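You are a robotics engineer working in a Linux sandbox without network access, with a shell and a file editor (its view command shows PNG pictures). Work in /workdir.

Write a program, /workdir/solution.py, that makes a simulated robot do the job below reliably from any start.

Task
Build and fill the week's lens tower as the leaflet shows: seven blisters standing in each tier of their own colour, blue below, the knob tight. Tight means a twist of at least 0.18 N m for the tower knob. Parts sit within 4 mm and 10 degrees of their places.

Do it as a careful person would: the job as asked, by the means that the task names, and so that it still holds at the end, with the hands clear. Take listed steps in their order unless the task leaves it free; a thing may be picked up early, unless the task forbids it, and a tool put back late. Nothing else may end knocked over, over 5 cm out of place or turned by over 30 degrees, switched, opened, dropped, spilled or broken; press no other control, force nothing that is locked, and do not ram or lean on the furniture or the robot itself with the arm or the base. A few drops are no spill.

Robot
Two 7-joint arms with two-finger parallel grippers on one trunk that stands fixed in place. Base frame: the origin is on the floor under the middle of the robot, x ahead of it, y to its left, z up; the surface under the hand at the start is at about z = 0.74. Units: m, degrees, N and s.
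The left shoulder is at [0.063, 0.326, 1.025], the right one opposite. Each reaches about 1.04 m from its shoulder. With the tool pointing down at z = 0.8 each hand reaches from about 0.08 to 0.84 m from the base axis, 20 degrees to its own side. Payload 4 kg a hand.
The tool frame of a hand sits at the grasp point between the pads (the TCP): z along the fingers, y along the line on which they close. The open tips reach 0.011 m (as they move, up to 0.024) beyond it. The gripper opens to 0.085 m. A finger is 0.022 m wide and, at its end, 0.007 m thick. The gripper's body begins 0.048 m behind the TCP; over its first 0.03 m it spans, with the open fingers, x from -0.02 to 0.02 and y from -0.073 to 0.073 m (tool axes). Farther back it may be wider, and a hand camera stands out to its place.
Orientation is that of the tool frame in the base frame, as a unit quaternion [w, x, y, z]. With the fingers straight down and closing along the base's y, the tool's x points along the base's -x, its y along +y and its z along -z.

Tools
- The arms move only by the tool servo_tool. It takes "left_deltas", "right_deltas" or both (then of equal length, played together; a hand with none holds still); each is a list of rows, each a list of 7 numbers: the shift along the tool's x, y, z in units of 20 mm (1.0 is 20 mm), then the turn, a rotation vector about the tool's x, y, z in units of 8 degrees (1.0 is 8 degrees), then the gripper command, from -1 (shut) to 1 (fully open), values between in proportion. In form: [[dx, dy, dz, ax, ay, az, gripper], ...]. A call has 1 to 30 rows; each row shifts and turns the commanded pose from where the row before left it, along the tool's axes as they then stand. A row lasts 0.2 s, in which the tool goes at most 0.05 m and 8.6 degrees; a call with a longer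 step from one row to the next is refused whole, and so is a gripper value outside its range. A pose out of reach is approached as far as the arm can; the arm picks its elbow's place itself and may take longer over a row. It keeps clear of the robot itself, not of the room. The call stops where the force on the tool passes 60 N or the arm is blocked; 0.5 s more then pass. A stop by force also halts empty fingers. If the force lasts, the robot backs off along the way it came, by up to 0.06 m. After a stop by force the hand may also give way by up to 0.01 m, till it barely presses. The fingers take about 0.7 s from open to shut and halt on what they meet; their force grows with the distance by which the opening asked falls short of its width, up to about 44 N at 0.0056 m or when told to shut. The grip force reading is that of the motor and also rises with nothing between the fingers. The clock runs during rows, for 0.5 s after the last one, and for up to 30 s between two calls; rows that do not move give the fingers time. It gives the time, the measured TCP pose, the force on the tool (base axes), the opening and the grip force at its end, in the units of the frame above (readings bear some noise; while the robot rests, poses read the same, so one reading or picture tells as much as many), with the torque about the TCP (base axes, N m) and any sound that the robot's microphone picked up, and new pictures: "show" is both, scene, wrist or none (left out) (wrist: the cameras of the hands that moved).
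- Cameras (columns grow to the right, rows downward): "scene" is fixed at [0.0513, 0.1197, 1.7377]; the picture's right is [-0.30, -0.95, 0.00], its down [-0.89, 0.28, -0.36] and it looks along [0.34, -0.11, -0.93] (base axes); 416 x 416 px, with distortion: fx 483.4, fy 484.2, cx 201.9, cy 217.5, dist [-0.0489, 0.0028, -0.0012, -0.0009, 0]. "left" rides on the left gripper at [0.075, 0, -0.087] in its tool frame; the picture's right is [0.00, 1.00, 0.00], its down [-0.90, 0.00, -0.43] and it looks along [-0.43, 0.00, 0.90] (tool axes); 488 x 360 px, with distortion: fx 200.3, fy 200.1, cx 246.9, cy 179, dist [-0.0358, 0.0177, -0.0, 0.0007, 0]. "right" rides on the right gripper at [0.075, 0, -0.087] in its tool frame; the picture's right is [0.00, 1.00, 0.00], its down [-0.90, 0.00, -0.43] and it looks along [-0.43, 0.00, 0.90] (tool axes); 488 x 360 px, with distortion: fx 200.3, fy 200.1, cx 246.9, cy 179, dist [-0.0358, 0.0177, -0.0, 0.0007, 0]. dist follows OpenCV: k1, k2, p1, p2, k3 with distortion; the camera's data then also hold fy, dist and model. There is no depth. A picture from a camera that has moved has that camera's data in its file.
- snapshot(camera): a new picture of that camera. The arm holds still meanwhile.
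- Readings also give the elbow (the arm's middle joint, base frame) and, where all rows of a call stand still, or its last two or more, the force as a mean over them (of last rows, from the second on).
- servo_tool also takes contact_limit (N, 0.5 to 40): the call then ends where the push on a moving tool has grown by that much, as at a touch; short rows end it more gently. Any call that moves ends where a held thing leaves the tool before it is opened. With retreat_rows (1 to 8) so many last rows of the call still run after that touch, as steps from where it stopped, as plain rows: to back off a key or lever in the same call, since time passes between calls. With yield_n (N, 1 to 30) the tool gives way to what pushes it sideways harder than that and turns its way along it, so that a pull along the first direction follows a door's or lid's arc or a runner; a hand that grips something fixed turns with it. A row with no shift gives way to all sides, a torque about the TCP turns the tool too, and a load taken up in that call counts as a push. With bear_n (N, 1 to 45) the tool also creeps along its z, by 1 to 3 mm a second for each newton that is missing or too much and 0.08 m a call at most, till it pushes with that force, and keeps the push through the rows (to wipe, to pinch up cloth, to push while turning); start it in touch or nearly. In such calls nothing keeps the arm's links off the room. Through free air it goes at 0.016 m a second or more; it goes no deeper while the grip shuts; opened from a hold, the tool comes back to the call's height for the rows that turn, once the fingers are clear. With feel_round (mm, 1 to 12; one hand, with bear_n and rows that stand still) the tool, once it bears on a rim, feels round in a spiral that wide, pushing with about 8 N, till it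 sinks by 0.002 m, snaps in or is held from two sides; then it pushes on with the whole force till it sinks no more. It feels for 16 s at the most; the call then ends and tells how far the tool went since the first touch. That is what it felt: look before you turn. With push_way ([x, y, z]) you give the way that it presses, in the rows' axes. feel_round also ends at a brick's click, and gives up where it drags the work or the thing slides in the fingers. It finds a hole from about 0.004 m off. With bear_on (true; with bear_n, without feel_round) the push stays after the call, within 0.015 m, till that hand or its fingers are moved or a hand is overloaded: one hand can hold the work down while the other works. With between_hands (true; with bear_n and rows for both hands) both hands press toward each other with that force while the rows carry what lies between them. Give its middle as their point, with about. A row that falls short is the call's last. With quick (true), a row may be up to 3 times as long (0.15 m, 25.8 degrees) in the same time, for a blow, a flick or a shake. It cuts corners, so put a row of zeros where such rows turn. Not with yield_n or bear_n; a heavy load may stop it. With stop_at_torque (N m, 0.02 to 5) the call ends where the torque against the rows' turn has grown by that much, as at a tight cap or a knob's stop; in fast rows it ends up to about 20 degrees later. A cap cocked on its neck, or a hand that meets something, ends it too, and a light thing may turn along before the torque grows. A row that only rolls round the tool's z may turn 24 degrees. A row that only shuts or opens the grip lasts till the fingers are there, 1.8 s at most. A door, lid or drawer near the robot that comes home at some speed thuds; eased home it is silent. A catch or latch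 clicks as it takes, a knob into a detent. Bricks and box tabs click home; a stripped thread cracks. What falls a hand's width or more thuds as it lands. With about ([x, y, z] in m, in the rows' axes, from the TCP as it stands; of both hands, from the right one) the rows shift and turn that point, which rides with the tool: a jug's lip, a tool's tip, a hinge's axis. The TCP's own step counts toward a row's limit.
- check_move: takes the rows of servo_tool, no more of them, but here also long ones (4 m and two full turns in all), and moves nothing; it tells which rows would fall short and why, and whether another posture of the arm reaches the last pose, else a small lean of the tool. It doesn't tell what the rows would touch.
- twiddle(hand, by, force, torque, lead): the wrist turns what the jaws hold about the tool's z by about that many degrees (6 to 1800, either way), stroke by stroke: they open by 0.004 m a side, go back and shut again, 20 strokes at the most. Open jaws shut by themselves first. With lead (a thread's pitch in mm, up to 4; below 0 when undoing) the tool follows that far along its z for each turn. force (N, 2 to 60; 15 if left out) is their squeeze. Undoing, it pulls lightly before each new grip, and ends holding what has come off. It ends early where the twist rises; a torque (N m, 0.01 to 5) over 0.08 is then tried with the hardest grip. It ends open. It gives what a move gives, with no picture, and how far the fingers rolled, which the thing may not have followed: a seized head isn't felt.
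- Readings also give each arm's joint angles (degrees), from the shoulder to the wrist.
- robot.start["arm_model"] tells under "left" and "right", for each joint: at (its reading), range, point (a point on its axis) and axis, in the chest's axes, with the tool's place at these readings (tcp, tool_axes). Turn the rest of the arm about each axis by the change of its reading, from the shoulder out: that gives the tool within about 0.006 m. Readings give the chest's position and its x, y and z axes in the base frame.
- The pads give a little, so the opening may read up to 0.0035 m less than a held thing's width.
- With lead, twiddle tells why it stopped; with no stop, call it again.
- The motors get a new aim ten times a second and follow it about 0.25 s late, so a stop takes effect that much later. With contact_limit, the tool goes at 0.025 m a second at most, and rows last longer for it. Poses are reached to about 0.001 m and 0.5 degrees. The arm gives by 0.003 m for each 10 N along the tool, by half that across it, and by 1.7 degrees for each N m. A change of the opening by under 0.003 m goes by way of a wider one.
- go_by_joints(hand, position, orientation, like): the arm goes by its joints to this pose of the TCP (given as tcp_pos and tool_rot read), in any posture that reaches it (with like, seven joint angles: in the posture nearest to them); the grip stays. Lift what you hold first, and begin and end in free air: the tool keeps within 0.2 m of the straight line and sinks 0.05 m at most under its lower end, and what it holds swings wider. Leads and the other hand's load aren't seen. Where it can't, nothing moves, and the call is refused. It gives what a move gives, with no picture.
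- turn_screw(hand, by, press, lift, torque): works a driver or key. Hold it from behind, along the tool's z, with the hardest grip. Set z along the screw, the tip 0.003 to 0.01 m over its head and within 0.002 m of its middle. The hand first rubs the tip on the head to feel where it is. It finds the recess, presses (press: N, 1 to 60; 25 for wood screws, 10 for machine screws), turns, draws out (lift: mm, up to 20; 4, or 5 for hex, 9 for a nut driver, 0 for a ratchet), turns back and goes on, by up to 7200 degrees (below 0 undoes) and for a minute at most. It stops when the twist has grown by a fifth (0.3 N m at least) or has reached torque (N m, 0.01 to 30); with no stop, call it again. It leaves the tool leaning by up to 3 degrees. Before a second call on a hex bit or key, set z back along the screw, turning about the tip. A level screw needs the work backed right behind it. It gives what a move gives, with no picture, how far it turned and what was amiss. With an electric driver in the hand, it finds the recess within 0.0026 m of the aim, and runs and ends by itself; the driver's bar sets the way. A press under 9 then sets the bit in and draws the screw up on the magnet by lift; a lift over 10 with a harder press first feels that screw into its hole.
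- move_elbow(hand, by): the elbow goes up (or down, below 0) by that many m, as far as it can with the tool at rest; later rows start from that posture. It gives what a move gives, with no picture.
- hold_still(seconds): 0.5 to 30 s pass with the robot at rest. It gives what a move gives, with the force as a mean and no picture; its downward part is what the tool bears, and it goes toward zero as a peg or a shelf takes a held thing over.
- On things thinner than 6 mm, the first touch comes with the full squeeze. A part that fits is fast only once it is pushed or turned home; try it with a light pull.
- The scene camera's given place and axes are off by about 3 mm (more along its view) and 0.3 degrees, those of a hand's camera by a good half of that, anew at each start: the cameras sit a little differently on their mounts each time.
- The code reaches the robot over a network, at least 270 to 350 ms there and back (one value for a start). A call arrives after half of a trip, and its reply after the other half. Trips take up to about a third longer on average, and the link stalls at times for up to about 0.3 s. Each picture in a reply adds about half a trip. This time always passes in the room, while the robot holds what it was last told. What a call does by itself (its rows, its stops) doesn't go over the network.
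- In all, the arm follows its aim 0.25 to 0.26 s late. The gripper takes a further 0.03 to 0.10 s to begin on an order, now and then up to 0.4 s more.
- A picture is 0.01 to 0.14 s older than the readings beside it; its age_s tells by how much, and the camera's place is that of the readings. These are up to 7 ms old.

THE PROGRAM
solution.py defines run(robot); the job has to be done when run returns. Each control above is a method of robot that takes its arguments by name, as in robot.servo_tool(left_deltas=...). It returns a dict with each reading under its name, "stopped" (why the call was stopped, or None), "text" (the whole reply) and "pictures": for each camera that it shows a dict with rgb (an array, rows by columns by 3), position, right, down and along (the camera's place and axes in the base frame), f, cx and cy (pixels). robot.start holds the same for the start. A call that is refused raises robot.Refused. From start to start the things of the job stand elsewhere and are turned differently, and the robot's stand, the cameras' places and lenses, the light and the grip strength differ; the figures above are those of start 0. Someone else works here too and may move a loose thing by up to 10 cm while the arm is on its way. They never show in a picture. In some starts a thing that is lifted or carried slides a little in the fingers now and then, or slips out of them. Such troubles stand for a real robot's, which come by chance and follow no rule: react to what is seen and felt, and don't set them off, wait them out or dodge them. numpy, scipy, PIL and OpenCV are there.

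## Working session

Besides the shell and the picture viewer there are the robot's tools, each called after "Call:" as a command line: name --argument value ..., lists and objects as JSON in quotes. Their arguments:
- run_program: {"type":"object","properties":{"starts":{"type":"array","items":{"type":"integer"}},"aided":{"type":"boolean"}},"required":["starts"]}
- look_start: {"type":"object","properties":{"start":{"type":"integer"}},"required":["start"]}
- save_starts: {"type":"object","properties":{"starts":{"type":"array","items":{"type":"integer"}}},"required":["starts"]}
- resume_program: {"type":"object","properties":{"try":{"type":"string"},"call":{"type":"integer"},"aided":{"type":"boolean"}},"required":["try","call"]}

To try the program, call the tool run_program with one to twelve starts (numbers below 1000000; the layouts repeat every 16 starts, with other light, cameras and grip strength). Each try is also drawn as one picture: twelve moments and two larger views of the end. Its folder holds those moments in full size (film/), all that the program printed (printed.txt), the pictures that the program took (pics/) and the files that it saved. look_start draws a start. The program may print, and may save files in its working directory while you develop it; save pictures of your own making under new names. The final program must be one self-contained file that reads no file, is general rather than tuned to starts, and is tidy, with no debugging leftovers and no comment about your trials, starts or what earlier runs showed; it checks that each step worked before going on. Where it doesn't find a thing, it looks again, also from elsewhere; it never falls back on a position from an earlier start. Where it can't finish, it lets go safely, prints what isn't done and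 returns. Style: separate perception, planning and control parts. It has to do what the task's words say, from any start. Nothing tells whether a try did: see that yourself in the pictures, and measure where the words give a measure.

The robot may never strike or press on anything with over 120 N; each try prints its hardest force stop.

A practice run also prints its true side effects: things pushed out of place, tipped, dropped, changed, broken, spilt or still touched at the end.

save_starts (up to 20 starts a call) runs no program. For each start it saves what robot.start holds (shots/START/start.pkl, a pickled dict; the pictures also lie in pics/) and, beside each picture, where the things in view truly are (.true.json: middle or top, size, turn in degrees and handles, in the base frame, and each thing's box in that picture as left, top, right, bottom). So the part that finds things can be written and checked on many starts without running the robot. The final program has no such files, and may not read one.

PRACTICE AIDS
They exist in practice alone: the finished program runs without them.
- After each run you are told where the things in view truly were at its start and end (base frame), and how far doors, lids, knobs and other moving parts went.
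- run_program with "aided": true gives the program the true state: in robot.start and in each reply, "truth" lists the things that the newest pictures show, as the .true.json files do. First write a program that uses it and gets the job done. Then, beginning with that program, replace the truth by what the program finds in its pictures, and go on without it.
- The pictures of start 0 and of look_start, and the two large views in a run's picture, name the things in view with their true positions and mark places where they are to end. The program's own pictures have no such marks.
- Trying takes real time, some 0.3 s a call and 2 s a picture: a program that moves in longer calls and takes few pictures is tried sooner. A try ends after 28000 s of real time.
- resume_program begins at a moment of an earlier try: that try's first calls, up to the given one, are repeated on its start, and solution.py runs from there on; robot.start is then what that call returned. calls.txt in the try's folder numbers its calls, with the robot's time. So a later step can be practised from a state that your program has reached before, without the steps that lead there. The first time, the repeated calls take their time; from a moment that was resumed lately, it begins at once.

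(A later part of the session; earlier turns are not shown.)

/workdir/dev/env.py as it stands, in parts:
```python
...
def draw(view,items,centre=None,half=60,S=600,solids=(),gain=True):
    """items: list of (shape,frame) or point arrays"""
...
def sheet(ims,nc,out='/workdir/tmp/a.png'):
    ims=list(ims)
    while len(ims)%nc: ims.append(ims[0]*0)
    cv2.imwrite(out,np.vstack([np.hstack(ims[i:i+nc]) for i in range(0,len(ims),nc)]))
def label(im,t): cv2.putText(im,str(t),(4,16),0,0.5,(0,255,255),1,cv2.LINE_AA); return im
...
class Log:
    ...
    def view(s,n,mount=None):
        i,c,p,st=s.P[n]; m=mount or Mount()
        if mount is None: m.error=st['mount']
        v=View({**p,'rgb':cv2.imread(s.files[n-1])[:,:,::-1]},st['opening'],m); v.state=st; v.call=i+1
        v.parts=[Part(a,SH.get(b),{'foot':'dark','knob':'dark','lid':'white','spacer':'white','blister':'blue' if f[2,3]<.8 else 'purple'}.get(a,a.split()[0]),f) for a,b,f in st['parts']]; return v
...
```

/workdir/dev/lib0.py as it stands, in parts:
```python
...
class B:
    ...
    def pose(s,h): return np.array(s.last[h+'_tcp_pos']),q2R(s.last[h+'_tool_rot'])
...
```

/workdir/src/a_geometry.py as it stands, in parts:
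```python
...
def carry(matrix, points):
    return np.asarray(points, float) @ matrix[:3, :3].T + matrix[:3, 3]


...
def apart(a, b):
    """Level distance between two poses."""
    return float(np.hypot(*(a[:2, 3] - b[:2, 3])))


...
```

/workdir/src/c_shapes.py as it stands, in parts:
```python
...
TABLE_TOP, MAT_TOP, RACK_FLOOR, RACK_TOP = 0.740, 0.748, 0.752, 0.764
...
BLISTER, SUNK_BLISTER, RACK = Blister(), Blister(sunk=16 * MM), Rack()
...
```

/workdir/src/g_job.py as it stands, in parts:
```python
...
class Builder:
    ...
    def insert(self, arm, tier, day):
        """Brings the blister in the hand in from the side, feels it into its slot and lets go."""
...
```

```bash
cd /workdir; cat src/c_shapes.py; cat src/f_control.py
```

```text
# ======================================================================================
# Perception: the shapes of the parts
# ======================================================================================

TABLE_TOP, MAT_TOP, RACK_FLOOR, RACK_TOP = 0.740, 0.748, 0.752, 0.764
RACK_PITCH = 52 * MM
DAYS = 7
DAY_ANGLE = 360.0 / DAYS

NOT_WOOD = np.array([-0.8, -0.1, 0.9])
LIGHT = np.array([0.2, 0.35, 0.45])
WHITE = np.array([-0.3, 0.1, 1.0])
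PALE = np.array([-0.7, 0.0, 1.2])
DARK = np.array([-0.9, -0.2, 0.5])
NOT_TIER = np.array([0.4, 0.7, -1.0])
TIER_TINTS = {'blue': np.array([-0.5, 0.3, 0.7]), 'purple': np.array([0.5, -1.0, 0.5])}
LABEL_TINTS = {'blue': np.array([1.0, 0.0, -0.6]), 'purple': np.array([-0.3, 1.0, -0.3])}


def drum(eye, radius, low, high, tint, count, foot=True):
    """The silhouette of a cylinder along z; without `foot`, its lower rim is left out."""
    outlines = []
    for height, sense in ((high, 1), (low, -1))[:1 + foot]:
        rim = circle(radius, height, tint, count)
        wall_in_sight = ((eye - rim.points) * rim.outward).sum(1) > 0
        rim = Outline(rim.points, rim.along, rim.outward + sense * UP, tint)
        outlines.append(rim[wall_in_sight != (sense * (eye[2] - height) > 0)])
    span = np.hypot(*eye[:2])
    sides = int((high - low) * span / np.linalg.norm(eye) / (3 * MM))
    if span > 1.5 * radius and sides:
        for sense in (1, -1):
            angle = np.arctan2(eye[1], eye[0]) + sense * np.arccos(radius / span)
            out = np.array([np.cos(angle), np.sin(angle), 0])
            outlines.append(line(out * radius + UP * low, out * radius + UP * high, out, tint, sides))
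    return joined(outlines)


def near_rim(eye, radius, height, tint, count):
    """The edge between a cylinder's top and the part of its wall that is in sight."""
    top = circle(radius, height, tint, count)
    return top[(unit(eye - top.points) * top.outward).sum(1) > 0.25]


def underside(eye, radius, thickness, bore, tint):
    """A disc as it shows from below: plain, with its bore."""
    return drum(eye, radius, 0, thickness, tint, 84) + circle(bore, 0, LIGHT, 28, hole=True)


def rectangle(half_width, y, low, high, tint, hole=False):
    """The border of an upright rectangle across x."""
    corners = np.array([(-half_width, y, low), (half_width, y, low), (half_width, y, high), (-half_width, y, high)])
    return joined([line(a, b, np.cross((0, -1 if hole else 1, 0), unit(b - a)), tint,
                        round(np.linalg.norm(b - a) / (1.5 * MM))) for a, b in zip(corners, np.roll(corners, -1, 0))])


def box_silhouette(eye, low, high, tint, spacing):
    ends, lines = np.array([low, high]), []
    for a in range(3):
        b, c = (a + 1) % 3, (a + 2) % 3
        for i, j in ((0, 0), (0, 1), (1, 0), (1, 1)):
            out = np.zeros(3)
            out[b], out[c] = 2 * i - 1, 2 * j - 1
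            corners = ends.copy()
            corners[:, b], corners[:, c] = ends[i, b], ends[j, c]
            facing = (eye - corners[0]) * out
            if (facing[b] > 0) != (facing[c] > 0):
                way = corners[1] - corners[0]
                seen = np.linalg.norm(np.cross(way, unit(eye - corners.mean(0))))
                lines.append(line(*corners, out, tint, max(1, round(seen / spacing))))
    return joined(lines)


class Foot:
    radius, height = 74.2 * MM, 16 * MM
    post_radius, post_top, stud_radius, stud_top = 10 * MM, 146 * MM, 5 * MM, 162 * MM

    def outline(self, eye):
        return (drum(eye, self.radius, 0, self.height, DARK, 110, foot=False)
                + near_rim(eye, self.radius, self.height, LIGHT, 110))

    def masks(self, frame):
        return [Cylinder(frame, self.post_radius + 3 * MM, self.height, self.stud_top + 3 * MM)]

    def solids(self, frame):
        return [Cylinder(frame, self.radius, 0, self.height),
                Cylinder(frame, self.post_radius, 0, self.post_top),
                Cylinder(frame, self.stud_radius, 0, self.stud_top)]


class Tier:
    """Its x axis runs through the middle of a slot, and through a flat of the bore."""
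    radius, deck, height, hub_radius, bore = 59 * MM, 20 * MM, 34.2 * MM, 17 * MM, 9.45 * MM
    slot_from, slot_to, slot_half, slot_floor = 25.5 * MM, 54.8 * MM, 4.7 * MM, 4 * MM

    def __init__(self, filled=(), tint=NOT_WOOD):
        self.tint = tint
        a, b, w, z, gap = self.slot_from, self.slot_to, self.slot_half, self.deck, 2 * MM
        day = (line((a + gap, w, z), (b - gap, w, z), (0, -1, 0), LIGHT, 10)
               + line((a + gap, -w, z), (b - gap, -w, z), (0, 1, 0), LIGHT, 10)
               + line((a, gap - w, z), (a, w - gap, z), (1, 0, 0), LIGHT, 3)
               + line((b, gap - w, z), (b, w - gap, z), (-1, 0, 0), LIGHT, 3))
        flat = line((self.bore, -3 * MM, self.height), (self.bore, 3 * MM, self.height), (-1, 0, 0), LIGHT, 3)
        self.slots = joined([(flat if k in filled else day + flat).moved(turn('z', -DAY_ANGLE * k))
                             for k in range(DAYS)])

    def outline(self, eye):
        if eye[2] < 0:
            return underside(eye, self.radius, self.deck, self.bore + 0.5 * MM, self.tint)
        return (self.slots + drum(eye, self.radius, 0, self.deck, self.tint, 84, foot=False)
                + near_rim(eye, self.radius, self.deck, LIGHT, 84))

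    def masks(self, frame):
        return [Cylinder(frame, self.hub_radius + 1.5 * MM, MM, self.height - 0.7 * MM)]

    def solids(self, frame):
        return [Cylinder(frame, self.radius, 0, self.deck), Cylinder(frame, self.hub_radius, 0, self.height)]

    def seat(self, day):
        """The pose of the blister of that day, in the tier's frame; the days run clockwise."""
        return turn('z', -DAY_ANGLE * day) @ shift((self.slot_from + self.slot_to) / 2, 0, self.slot_floor)


class Spacer:
    radius, height, bore = 15.3 * MM, 26 * MM, 10.4 * MM
    hub_radius, deck = radius, height

    def outline(self, eye):
        outline = drum(eye, self.radius, 0, self.height, PALE, 40)
        if unit(eye)[2] < 0.5:
            return outline
        return outline + circle(self.bore, self.height, LIGHT, 28, hole=True)

    def masks(self, frame):
        return []

    def solids(self, frame):
        return [Cylinder(frame, self.radius, 0, self.height)]


class ThreadedSpacer(Spacer):
    """A spacer as it shows on the post, against the colour of a tier."""

    def outline(self, eye):
        return drum(eye, self.radius, 0, self.height, NOT_TIER, 60)


class Lid:
    radius, deck, height, hub_radius, bore = 58.5 * MM, 4 * MM, 16 * MM, 15 * MM, 10.3 * MM

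    def outline(self, eye):
        if eye[2] < 0:
            return underside(eye, self.radius, self.deck, self.bore, WHITE)
        return circle(self.radius, self.deck, WHITE, 90) + circle(self.bore, self.height, LIGHT, 28, hole=True)

    def masks(self, frame):
        return [Cylinder(frame, self.hub_radius + 1.5 * MM, MM, self.height - 0.7 * MM)]

    def solids(self, frame):
        return [Cylinder(frame, self.radius, 0, self.deck), Cylinder(frame, self.hub_radius, 0, self.height)]


class Knob:
    radius, height, pitch = 15.8 * MM, 18.5 * MM, 1.25 * MM
    hub_radius, deck = radius, height

    def outline(self, eye):
        return (drum(eye, self.radius, 0, self.height, DARK, 40)
                + near_rim(eye, self.radius, self.height, LIGHT, 40))

    def masks(self, frame):
        return []

    def solids(self, frame):
        return [Cylinder(frame, self.radius, 0, self.height)]


class Blister:
    """A plate with the label toward -y and, on its other side, a dome between two low rails."""
    half_width, half_depth, height = 13.8 * MM, 4 * MM, 46 * MM
    plate, rail, rail_height = 2.4 * MM, 2 * MM, 27.5 * MM

    def __init__(self, sunk=0.0):
        self.sunk = sunk

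    def blocks(self):
        w, d, z = self.half_width, self.half_depth, self.sunk
        blocks = [((-w, -d, z), (w, self.plate - d, self.height)),
                  ((-w, -d, z), (self.rail - w, d, self.rail_height)),
                  ((w - self.rail, -d, z), (w, d, self.rail_height))]
        return blocks if self.sunk else [*blocks, ((-w, -d, 0), (w, d, self.rail))]

    def outline(self, eye):
        blocks = self.blocks()
        edges = joined([box_silhouette(eye, low, high, NOT_WOOD, 1.3 * MM) for low, high in blocks])
        across = unit(np.cross(edges.along, edges.points - eye))
        across *= np.sign((across * edges.outward).sum(1))[:, None]
        beside = eye + 2 * (edges.points + 0.8 * MM * across - eye)
        dome = ((-9 * MM, -self.half_depth, 4 * MM), (9 * MM, self.half_depth, 22 * MM))
        covered = np.any([Box(pose(), *block).hides(eye, beside) for block in [*blocks, dome]], 0)
        if self.sunk:
            covered |= edges.points[:, 2] < self.sunk + 0.5 * MM
        return Outline(edges.points, edges.along, across, edges.tint)[~covered]

    def masks(self, frame):
        return []

    def solids(self, frame):
        w, d = self.half_width, self.half_depth
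        return [Box(frame, (-w, -d, 0), (w, d, self.rail_height)),
                Box(frame, (-w, -d, self.rail_height), (w, self.plate - d, self.height))]


class BlisterOnTier(Blister):
    """A blister as it shows on a tier of its own colour: by its label, or by its dome and rails."""

    def __init__(self, colour, standing):
        super().__init__()
        self.label_tint, self.standing = LABEL_TINTS[colour], standing

    def outline(self, eye):
        w, d, rails_end = self.half_width, self.half_depth, self.rail_height
        label, facing = rectangle(w, -d, 0, rails_end, self.label_tint), -unit(eye - UP * self.height / 2)[1]
        if self.standing:
            rim = super().outline(eye)
            return label + rim[rim.points[:, 2] > rails_end] if facing > 0.1 else rim[rim.points[:, 2] > 12 * MM]
        plate = rectangle(w, -d if facing > 0 else self.plate - d, 0, self.height, LIGHT)
        plate = plate[plate.points[:, 2] > rails_end]
        if facing > 0:
            return plate + label
        rails = rectangle(w, d, 0, rails_end, LIGHT) + rectangle(w - self.rail, d, self.rail, rails_end, LIGHT, True)
        dome = circle(8 * MM, 0, LIGHT, 36).moved(shift(0, MM, 14 * MM) @ turn('x', 90))
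        return plate + rails[rails.points[:, 2] < rails_end - 0.1 * MM] + dome


class Rack:
    """A short length of a rack; its origin is as high as the floor of the pockets."""

    def solids(self, frame):
        return [Box(frame, (-0.021, -0.0155, MAT_TOP - RACK_FLOOR), (0.021, 0.0155, RACK_TOP - RACK_FLOOR))]


class Leaflet:
    """Its origin is the middle of its lower edge; it leans back along x."""
    half_width, length, lean = 0.212, 0.30, 30.0

    def outline(self, eye):
        w, tint = self.half_width, PALE
        edges = line((0, -w, 0), (0, w, 0), -UP, tint, 40)
        for y in (-w, w):
            edges += line((0, y, 0), (0, y, 0.6 * self.length), (0, y / w, 0), tint, 20)
        return edges.moved(turn('y', self.lean))

    def masks(self, frame):
        return []

    def solids(self, frame):
        return [Box(frame @ turn('y', self.lean), (0, -self.half_width, 0), (0.15, self.half_width, self.length))]


FOOT, TIER, SPACER, LID, KNOB, LEAFLET = Foot(), Tier(), Spacer(), Lid(), Knob(), Leaflet()
BLISTER, SUNK_BLISTER, RACK = Blister(), Blister(sunk=16 * MM), Rack()


def turned_over(frame, shape):
    """The pose of a round part that fills the same disc the other way up."""
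    return frame @ shift(z=shape.deck) @ turn('x', 180)


class Part:
    """A thing on the table, and where it was seen last.

    It is not `located` while it is in a hand or lost, and not `resting` while it lies askew.
    """

    def __init__(self, name, shape, colour, frame):
        self.name, self.shape, self.colour, self.pose = name, shape, colour, frame
        self.located, self.resting = True, True
        self.filled, self.put_down_at, self.missed_grips = [], [], []

    def solids(self):
        return self.shape.solids(self.pose)

    def appearance(self):
        """Its shape as it shows when it is part of the tower."""
        if self.shape is TIER:
            return Tier(self.filled, TIER_TINTS[self.colour])
        return ThreadedSpacer() if self.shape is SPACER else self.shape

    def middle(self):
        return carry(self.pose, UP * self.shape.height / 2)


# ======================================================================================
# Control
# ======================================================================================

WIDE_OPEN = 0.085
SLIP_NOTICE = 4  # rows that pass before the robot reports a lost part
HOME_JOINTS = {'left': [-20, 20, -45, 95, 15, 75, 150], 'right': [-35, 20, -65, 95, 20, 78, 147]}


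class Trouble(Exception):
    """A step did not work; the message says what was seen or felt."""


class Slipped(Trouble):
    """The part in the hand has left it."""


class Arm:
    """One arm with its gripper and its camera."""

    def __init__(self, robot, name):
        self.robot, self.name, self.side = robot, name, 1 if name == 'left' else -1
        self.mount, self.asked_opening, self.yaw = Mount(), WIDE_OPEN, 0.0
        self.load, self.grip, self.hold, self.offset = None, None, None, np.zeros(3)
        self.read(robot.start)

    def call(self, control, **arguments):
        try:
            return getattr(self.robot, control)(**arguments)
        except self.robot.Refused as refusal:
            raise Trouble(f'{control} was refused: {refusal}') from None

    def read(self, reply):
        w, x, y, z = reply[self.name + '_tool_rot']
        self.tool = pose(reply[self.name + '_tcp_pos'] + self.offset, Rotation.from_quat([x, y, z, w]).as_matrix())
        self.yaw += wrap(heading(self.tool) - self.yaw)
        self.opening = reply[self.name + '_opening']
        self.force = np.array(reply[self.name + '_ft_force'])
        self.joints = np.array(reply[self.name + '_joint angles'])
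        return reply

    def look(self):
        """Takes a picture. The camera's place tells the hand's better than the readings do."""
        view = View(self.call('snapshot', camera=self.name)['pictures'][self.name], self.opening, self.mount)
        self.offset += (place(view.tool) - place(self.tool)) / 2
        self.tool = view.tool
        return view

    def points(self):
        """Points on the hand and on what it holds, in the tool's frame."""
        points = hand_points(self.opening if self.load else self.asked_opening)
        return np.vstack([points, carry(self.hold, skin_points(self.load.shape))]) if self.load else points

    def rows(self, tools):
        grip = float(np.clip(2 * self.asked_opening / WIDE_OPEN - 1, -1, 1))
        steps = [step_of(inverse(a) @ b) for a, b in zip([self.tool, *tools], tools)]
        return [[*map(float, step[:3] / 0.02), *map(float, np.degrees(step[3:]) / 8), grip] for step in steps]

    def follow(self, tools, **options):
        """Runs through poses that are a row apart. Gives the reason of a stop, or None."""
        rows = self.rows(tools)
        for first in range(0, len(rows), 30):
            yaw = self.yaw + sum(wrap(heading(b) - heading(a))
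                                 for a, b in zip([self.tool, *tools[first:]], tools[first:first + 30]))
            track = [self.tool, *tools[first:first + 30]]
            reply = self.call('servo_tool', **{self.name + '_deltas': rows[first:first + 30]}, **options)
            self.yaw = (self.yaw + yaw) / 2 if reply['stopped'] else yaw
            self.read(reply)
            if self.load and (self.opening < self.grip.width / 2 or 'left the tool' in (reply['stopped'] or '')):
                reached = np.argmin([np.linalg.norm(place(tool) - place(self.tool)) for tool in track])
                part = self.unload(track[max(reached - SLIP_NOTICE, 0)])
                raise Slipped(f'the {part.name} slipped out of the {self.name} hand')
            if reply['stopped']:
                return reply['stopped']
        return None

    def move(self, target, step=0.03, **options):
        """A straight move with little turning."""
        yaw = self.yaw + wrap(heading(target) - self.yaw)
        return self.follow(between(self.tool, self.yaw, target, yaw, step), **options)

    def rise(self, height, step=0.03):
        if height > self.tool[2, 3]:
            self.move(at_height(self.tool, height), step)

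    def settle(self, target, within, tries=4):
        """Corrects the pose until it is level within `within` of the target."""
        for _ in range(tries):
            if apart(self.tool, target) < within and abs(self.tool[2, 3] - target[2, 3]) < within + MM:
                break
            if np.linalg.norm(self.force) > 5:
                break
            self.move(target)

    def routes(self, target, solids, avoid=None):
        """Yields the clear ways to a pose, the best first."""
        for yaw, circle_to_avoid in product(wound_yaws(target, self.side, self.yaw), [avoid, None][not avoid:]):
            route = plan_route(self.tool, self.yaw, target, yaw, self.points(), solids,
                               0.03 if self.load else 0.045, circle_to_avoid)
            if route:
                yield route

    def effort(self, tool):
        return strain(tool, self.side) + abs(wound_yaws(tool, self.side, self.yaw)[0] - self.yaw) / 400

    def can_follow(self, tools):
        picks = np.unique(np.linspace(0, len(tools) - 1, min(len(tools), 30)).round().astype(int))
        try:
            reply = self.call('check_move', **{self.name + '_deltas': self.rows([tools[i] for i in picks])})
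        except Trouble:
            return False
        return 'every row is in reach' in reply['text']

    def drive(self, route):
        stopped = self.follow(route)
        miss = step_of(inverse(route[-1]) @ self.tool)
        if stopped or np.linalg.norm(miss[:3]) > 0.012 or np.linalg.norm(miss[3:]) > np.radians(4):
            raise Trouble(f'the {self.name} arm did not arrive ({stopped or "out of reach"})')

    def set_opening(self, opening):
        self.asked_opening = opening
        self.follow([self.tool])

    def unload(self, tool):
        """Notes that the part left the hand at that pose, and gives the part."""
        part, self.load = self.load, None
        part.pose = tool @ self.hold
        return part

    def let_go(self, spare):
        part = self.unload(self.tool)
        self.set_opening(self.grip.width + spare)
        return part

    def twist(self, degrees, torque):
        """Turns the knob between the fingers; gives how far, and whether the torque was reached."""
        reply = self.read(self.call('twiddle', hand=self.name, by=degrees, force=15, torque=torque,
                                    lead=KNOB.pitch / MM))
        self.asked_opening = self.opening
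        return abs(reply.get('fingers rolled', 0)), 'rose to the torque' in (reply['stopped'] or '')

    def go_home(self):
        """Goes to the arm's own side, elbow up, with the last joint unwound, if there is a way."""
        self.rise(1.03)
        for x, y, z in ((0.42, 0.27, 1.07), (0.5, 0.22, 1.14), (0.42, 0.36, 1.12)):
            try:
                self.read(self.call('go_by_joints', hand=self.name, position=[x, self.side * y, z],
                                    orientation=[0, 0, 1, 0], like=HOME_JOINTS[self.name]))
            except Trouble:
                continue
            self.yaw = heading(self.tool)
            return

    def wrist_is_flipped(self):
        return self.joints[5] < 0

    def rest_pose(self):
        return shift(0.36, self.side * 0.46, 1.06) @ attitude(self.side * 75)


class Arms:
    """Both arms. One works at a time, and its ways keep clear of what the scene holds."""

    def __init__(self, robot, scene):
        self.scene, self.both = scene, [Arm(robot, 'left'), Arm(robot, 'right')]

    def ranked(self, position, poses=()):
        """The arm on that side of the tower first, unless the poses are much easier for the other."""
        side = np.sign(position[1] - (self.scene.foot.pose[1, 3] if self.scene.stack else 0))
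        return sorted(self.both, key=lambda arm: (arm.side != side) + sum(strain(tool, arm.side) for tool in poses))

    def make_way_for(self, arm):
        for other in self.both:
            if other is not arm and apart(other.tool, other.rest_pose()) > 0.02:
                self.travel(other, [other.rest_pose()])
        return arm

    def travel(self, arm, targets, then=None, avoid=None):
        """Goes to the first of the targets from which the arm can go on, and gives its number."""
        solids = [*self.scene.solids(), floor_at(TABLE_TOP)]
        for fresh_posture in (not arm.load and arm.wrist_is_flipped(), True):
            if fresh_posture and targets:
                arm.go_home()
            for number, target in enumerate(targets):
                for route in arm.routes(target, solids, avoid):
                    if arm.can_follow(route + ([then[number]] if then else [])):
                        arm.drive(route)
                        return number
                note('no way', arm.name, number, brief(target))  #D
        raise Trouble(f'the {arm.name} arm finds no way')

    def view_poses(self, arm, position, distance, slant, yaws, leans):
        """Poses that show a place, the easiest and clearest first."""
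        solids, points = self.scene.solids(), arm.points()
        tools, costs = [], []
        for extra, lean, yaw in product((0, 0.04, 0.09), leans, yaws):
            tool = look_pose(position, distance + extra, yaw, lean, slant)
            eye = place(tool @ CAMERA_SEAT)
            sight = np.linspace(position + unit(eye - position) * 0.05, eye, 20)
            if clearance([tool], points, solids) > 0.018:
                tools.append(tool)
                costs.append(arm.effort(tool) + 12 * extra + abs(lean - leans[0]) / 50
                             + 1.5 * (clearance([pose()], sight, solids) < 0.01))
        return [tools[i] for i in np.argsort(costs)]

    def look_at(self, arm, position, distance=0.27, slant=8.0, leans=(0, 15)):
        """A picture of a place, from `slant` plus one of the leans off the vertical."""
        self.travel(arm, self.view_poses(arm, position, distance, slant, range(0, 360, 30), leans)[:8])
        return arm.look()

    def look_around(self, arm, position, earlier=()):
        """Up to three pictures of a place, from sides that are neither alike nor opposite."""
        arm.asked_opening, views = WIDE_OPEN, []

        def differs(yaw, others, by, period):
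            return all(abs(wrap(yaw - heading(view.tool), period)) > by for view in others)

        for _ in range(3):
            yaws = [yaw for yaw in range(0, 360, 15) if differs(yaw, views, 50, 360) and differs(yaw, views, 35, 180)]
            best = [yaw for yaw in yaws if differs(yaw, views, 95, 360) and differs(yaw, earlier, 25, 360)]
            try:
                self.travel(arm, [tool for choice in (best, yaws)
                                  for tool in self.view_poses(arm, position, 0.21, 14, choice, (15, 0))[:4]])
            except Trouble:
                break
            views.append(arm.look())
        return views
```

```bash
cd /workdir; cat tmp/v1.py; cat dev/env.py; cat tmp/n.sh; ls runs | tail -12; python tmp/v1.py 032_start144:40:373:-19:752 032_start147:84:382:72:752 032_start145:63:480:85:858 032_start150:98:517:82:798
```

```text
import sys; sys.path.insert(0,'/workdir/dev')
from env import *
ims=[]
for a in sys.argv[1:]:
    run,p,x,y,z=a.split(':'); L=Log(run); c=np.array([x,y,z],float)*1e-3
    for n in range(int(p)-2,int(p)+1):
        v=L.view(n); ims.append(label(draw(v,[[c]],c,75,400),run[4:]+' %d'%n))
sheet(ims,3)
import glob,pickle,sys,os
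def source(names=None):
    fs=sorted(glob.glob('/workdir/src/*.py'))
    return ''.join(open(f).read() for f in fs)
for _f in sorted(glob.glob('/workdir/src/*.py')): exec(compile(open(_f).read(),_f,'exec'))
exec(open('/workdir/dev/hook.py').read()); _S['echo']=True
np.set_printoptions(precision=2,suppress=True,linewidth=170)
def q2R(q): return Rotation.from_quat([q[1],q[2],q[3],q[0]]).as_matrix()
def oldview(f,mount=None):
    d=pickle.load(open(f,'rb')); v=View(d['pic'],d['op'],mount or Mount()); v.truth=d['truth']; return v
def draw(view,items,centre=None,half=60,S=600,solids=(),gain=True):
    """items: list of (shape,frame) or point arrays"""
    pts=[]
    for it in items:
        if isinstance(it,tuple):
            sh,fr=it; o=sh.outline(carry(inverse(fr),view.eye)); P=carry(fr,o.points); P=P[view.sees(P,[*solids,*sh.masks(fr)])]
        else: P=np.array(it).reshape(-1,3)
        pts.append(view.project(P))
    c=np.vstack(pts).mean(0) if centre is None else view.project(np.array(centre))
    k=S/(2*half); M=np.array([[-k,0,S/2+k*c[0]],[0,-k,S/2+k*c[1]]])
    im=cv2.warpAffine(view.rgb[:,:,::-1].copy(),M,(S,S),flags=cv2.INTER_CUBIC)
    im=im*(245./np.percentile(im,99.7) if gain else 150)
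    im=np.clip(im,0,255).astype(np.uint8)
    for p,col in zip(pts,[(0,0,255),(0,255,0),(0,255,255),(255,0,255)]*9):
        for q in p@M[:,:2].T+M[:,2]: cv2.circle(im,(int(q[0]*16),int(q[1]*16)),20,col,-1,cv2.LINE_AA,4)
    return im
def sheet(ims,nc,out='/workdir/tmp/a.png'):
    ims=list(ims)
    while len(ims)%nc: ims.append(ims[0]*0)
    cv2.imwrite(out,np.vstack([np.hstack(ims[i:i+nc]) for i in range(0,len(ims),nc)]))
def label(im,t): cv2.putText(im,str(t),(4,16),0,0.5,(0,255,255),1,cv2.LINE_AA); return im
SH={'Foot':FOOT,'Tier':TIER,'Spacer':SPACER,'Lid':LID,'Knob':KNOB,'Blister':BLISTER,'Leaflet':LEAFLET,'Rack':RACK}
class Log:
    def __init__(s,d):
        s.d=d if d.startswith('/') else '/workdir/runs/'+d; s.L=pickle.load(open(s.d+'/log.pkl','rb')); s.P={}
        for i,e in enumerate(s.L):
            for c,p in e.get('pics',{}).items(): s.P[p['no']]=(i,c,p,e.get('state'))
        s.files=[f for f in sorted(glob.glob(s.d+'/pics/*.png')) if not os.path.basename(f).startswith('000_')]
        s.files.sort(key=lambda f:int(os.path.basename(f).split('_')[0]))
    def view(s,n,mount=None):
        i,c,p,st=s.P[n]; m=mount or Mount()
        if mount is None: m.error=st['mount']
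        v=View({**p,'rgb':cv2.imread(s.files[n-1])[:,:,::-1]},st['opening'],m); v.state=st; v.call=i+1
        v.parts=[Part(a,SH.get(b),{'foot':'dark','knob':'dark','lid':'white','spacer':'white','blister':'blue' if f[2,3]<.8 else 'purple'}.get(a,a.split()[0]),f) for a,b,f in st['parts']]; return v
def full(v,w=488): return cv2.resize(np.clip(v.rgb[::-1,::-1,::-1]*150,0,255).astype(np.uint8),(w,w*360//488),interpolation=cv2.INTER_AREA if w<488 else cv2.INTER_CUBIC)
#!/bin/bash
# n.sh run pattern [width]
grep -v "blister?\|recognise\| lean [0-9]* gap" /workdir/runs/$1/notes.txt | grep -e "$2" | cut -c1-${3:-150}
030_start210
030_start211
032_start142
032_start143
032_start144
032_start145
032_start146
032_start147
032_start148
032_start149
032_start150
032_start200
```

View /workdir/tmp/a.png

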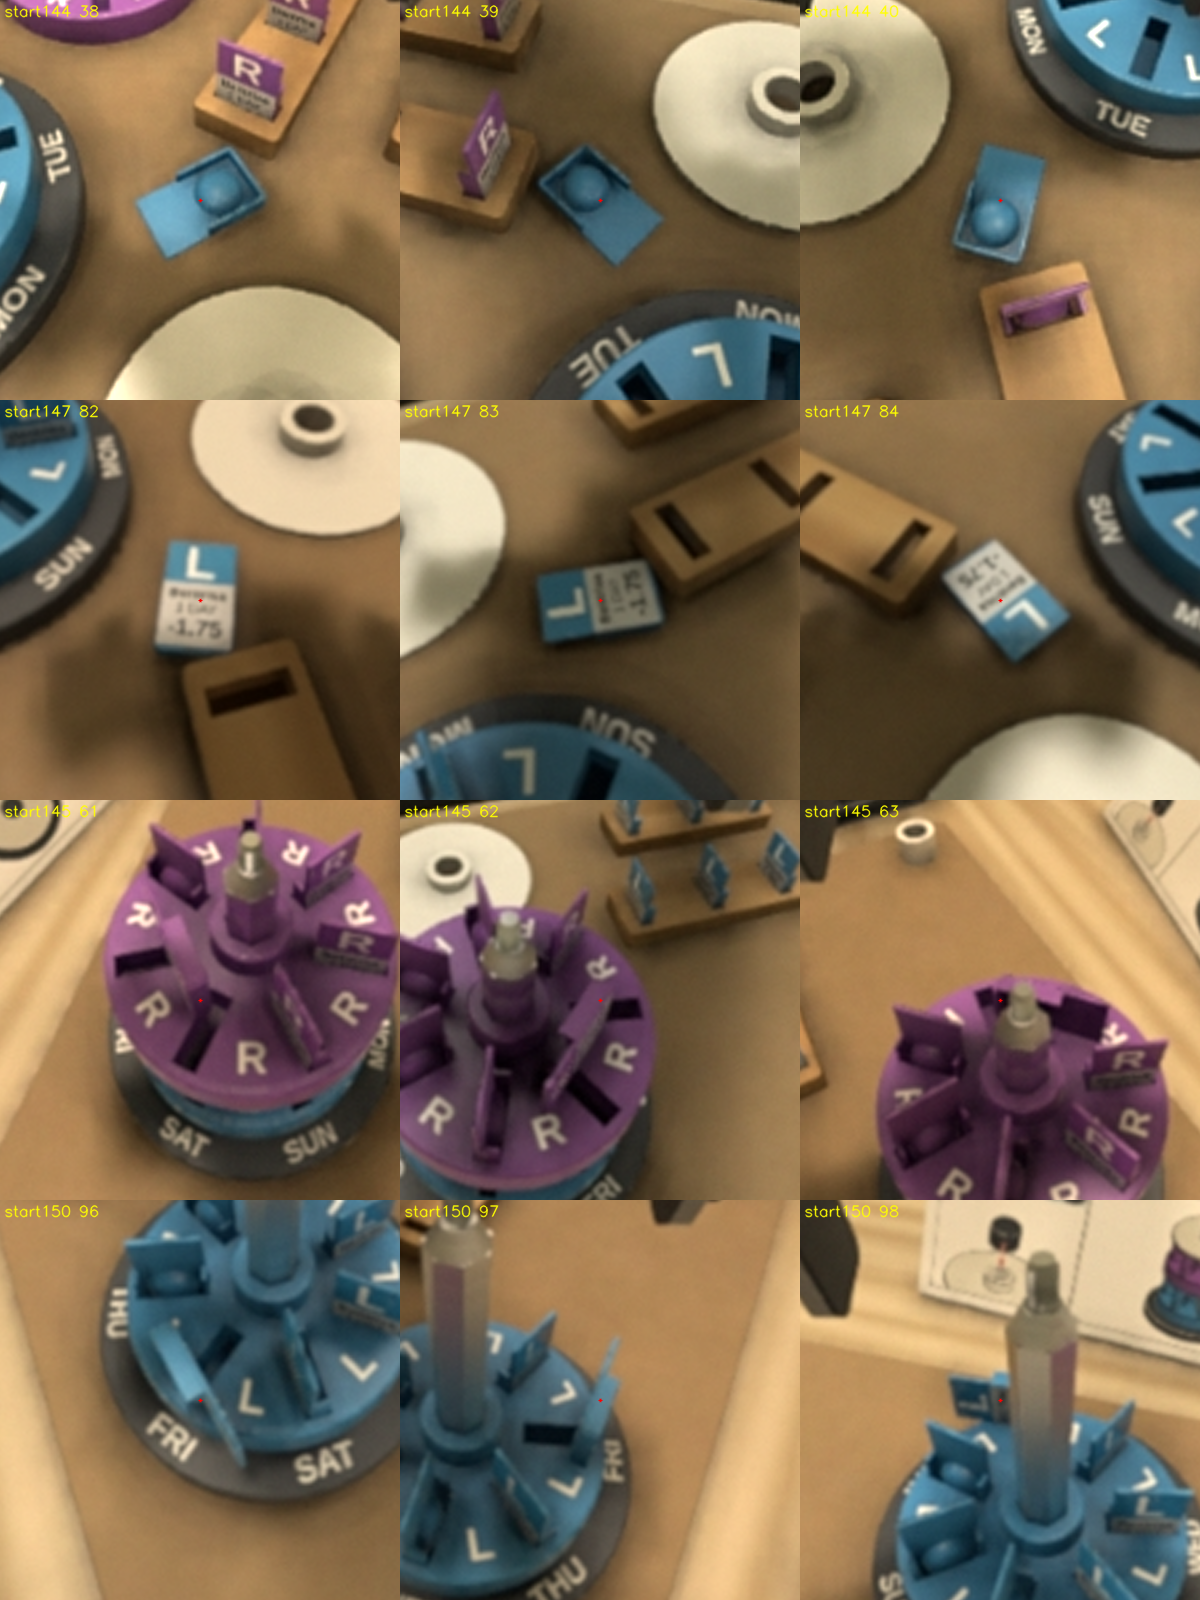

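```bash
cd /workdir; cat > tmp/w1.py <<'E'
import sys; sys.path.insert(0,'/workdir/dev')
from env import *
ims=[]
for run,p,c in (('032_start144',40,(373,-19,752)),('032_start147',84,(382,72,752))):
    L=Log(run); c=np.array(c)*1e-3
    for n in range(p-2,p+1):
        v=L.view(n)
        racks=[q for q in v.parts if q.shape is RACK and apart(q.pose,pose(c))<0.12]
        pts=[]
        for q in racks:
            cs=np.array([(-.021,-.0155),(.021,-.0155),(.021,.0155),(-.021,.0155)])
            for a,b in zip(cs,np.roll(cs,-1,0)):
                pts+= [carry(q.pose,(*(a+(b-a)*t),RACK_TOP-RACK_FLOOR)) for t in np.linspace(0,1,10)]
        ims.append(label(draw(v,[pts],c,75,400),run[4:]+' %d'%n))
sheet(ims,3)
E
python tmp/w1.py; tmp/n.sh 032_start147 'grip\|touched\|find again\|DROP\|drawn\|closed' 190 | tail -45
```

```text
[528 984 p104 w19] closed 2.8 [ 0.8  0.2 -0.8] [-1.  -0.3  0.8]
[531 992 p104 w20] DROP over deck 5 (443.6 32.8 841.4 y152.1 t2.1)
[548 1015 p109 w20] find again blue blister [443.2  32.1 798.2] 3 ('(391.0 93.3 755.2 y47.9 t93.2)', False)
[557 1031 p112 w20] find again blue blister [383.   71.7 763. ] 3 ('(390.1 93.6 753.4 y22.3 t90.0)', False)
[559 1038 p112 w20] grip blue blister left rank 1 w 28 lean 40 (380.5 64.9 774.0 y-108.4 t130.0)
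[561 1042 p112 w20] touched [-0.2  0.6 14. ] [-0.1  0.2  1.6]
[571 1057 p115 w21] find again blue blister [382.8  71.8 763. ] 3 ('(390.6 93.1 753.4 y-9.5 t90.0)', False)
[574 1070 p115 w21] grip blue blister left rank 1 w 28 lean 40 (380.5 64.6 773.9 y-109.5 t130.0)
[576 1074 p115 w21] touched [ 1.1  0.1 17.6] [1.4 0.3 0.4]
[586 1089 p118 w21] find again blue blister [383.   71.5 763. ] 3 ('(390.6 93.1 753.5 y-14.7 t90.0)', False)
[588 1095 p118 w21] grip blue blister left rank 2.45 w 28 lean 45 (382.5 70.4 775.0 y70.5 t135.0)
[590 1100 p118 w21] touched [ 0.1 -0.8  3.6] [0.8 0.6 1.2]
[592 1102 p118 w21] closed 0.3 [-0.5 -0.5  2.1] [4.  0.9 5.2]
[603 1118 p121 w22] find again blue blister [382.9  71.4 763. ] 3 ('(402.4 88.9 752.2 y123.5 t90.0)', False)
[605 1123 p121 w22] grip blue blister left rank 2.0 w 28 lean 90 (398.0 75.9 772.8 y-109.0 t180.0)
[609 1130 p121 w22] closed 28.0 [0.9 0.8 0.7] [ 0.2 -0.4 -0.3]
[625 1158 p124 w23] find again blue blister [540. 190. 763.] 3 ('(548.2 208.5 754.1 y141.1 t90.0)', False)
[628 1170 p124 w23] grip blue blister left rank 1 w 28 lean 48 (533.8 183.2 775.9 y-119.6 t138.0)
[631 1175 p124 w23] closed 27.9 [-0.8 -0.8  0. ] [-0.6  0.5  0.8]
[651 1206 p130 w24] find again blue blister [536.5 188.6 763. ] 3 ('(548.1 209.2 751.4 y-106.7 t90.0)', False)
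[653 1215 p130 w24] grip blue blister left rank 1 w 28 lean 48 (534.7 183.4 773.2 y-117.6 t138.0)
[657 1222 p130 w25] closed 28.0 [-2.2  1.4  1.9] [-0.1  1.   0.5]
[673 1246 p134 w25] find again blue blister [537.7 189.5 763. ] 3 ('(548.8 209.7 751.9 y-15.6 t90.0)', False)
[675 1254 p134 w25] grip blue blister left rank 1 w 28 lean 48 (535.0 184.1 773.8 y-118.3 t138.0)
[682 1266 p134 w26] closed 28.0 [ 2.1 -2.1  2.6] [ 0.2 -0.8  0. ]
[704 1297 p140 w27] find again blue blister [531.5 148.2 763. ] 3 ('(532.4 154.7 751.9 y119.9 t90.0)', False)
[706 1302 p140 w27] grip blue blister left rank 2.0 w 28 lean 90 (530.8 141.1 772.6 y83.4 t180.0)
[710 1310 p140 w27] closed 28.2 [ 0.  -0.4 -0.4] [-0.1 -0.2  0.1]
[726 1339 p143 w28] find again blue blister [540. 145. 763.] 3 ('(518.9 134.9 751.9 y157.0 t90.0)', False)
[728 1346 p143 w28] grip blue blister left rank 1 w 28 lean 48 (544.3 149.1 773.7 y29.2 t138.0)
[731 1352 p143 w28] closed 28.2 [ 0.4 -0.2 -0.4] [0.3 0.5 0.2]
[741 1372 p144 w29] grip blue blister left rank 0 w 2 lean 8 (478.2 155.8 804.1 y118.9 t172.0)
[747 1380 p144 w29] closed 2.3 [ 0.3 -0.7 -1. ] [-0.3 -0.5  0.2]
[836 1503 p149 w36] find again blue blister [353.8  65.5 763. ] 3 None
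[845 1520 p152 w36] find again blue blister [353.8  65.5 763. ] 3 None
[854 1538 p155 w37] find again blue blister [301.7 148.3 763. ] 3 None
[863 1553 p158 w37] find again blue blister [470.2  -2.4 798.2] 3 ('(441.7 36.6 788.9 y116.4 t90.0)', False)
[865 1575 p158 w38] grip blue blister left rank 2.72 w 46 lean 90 (421.5 25.0 809.8 y130.1 t158.0)
[870 1584 p158 w38] closed 46.0 [0.9 0.1 0. ] [-0.1  0.5  0.3]
[886 1613 p161 w38] find again blue blister [465. 205. 763.] 3 ('(475.1 185.8 753.4 y24.3 t90.0)', False)
[889 1623 p161 w39] grip blue blister left rank 1 w 28 lean 40 (459.6 211.8 773.9 y120.7 t130.0)
[892 1629 p161 w39] closed 27.9 [-0.1  0.9  0. ] [-0.2 -0.4  0.9]
    self.handler.fetch(arm, part, grips)
    if self.pick_up(helper, part, [grip for other, grip in options if other is helper][:8], just_seen):
    grip = grips[self.arms.travel(arm, waits, [part.pose @ grip.pose for grip in grips])]
```

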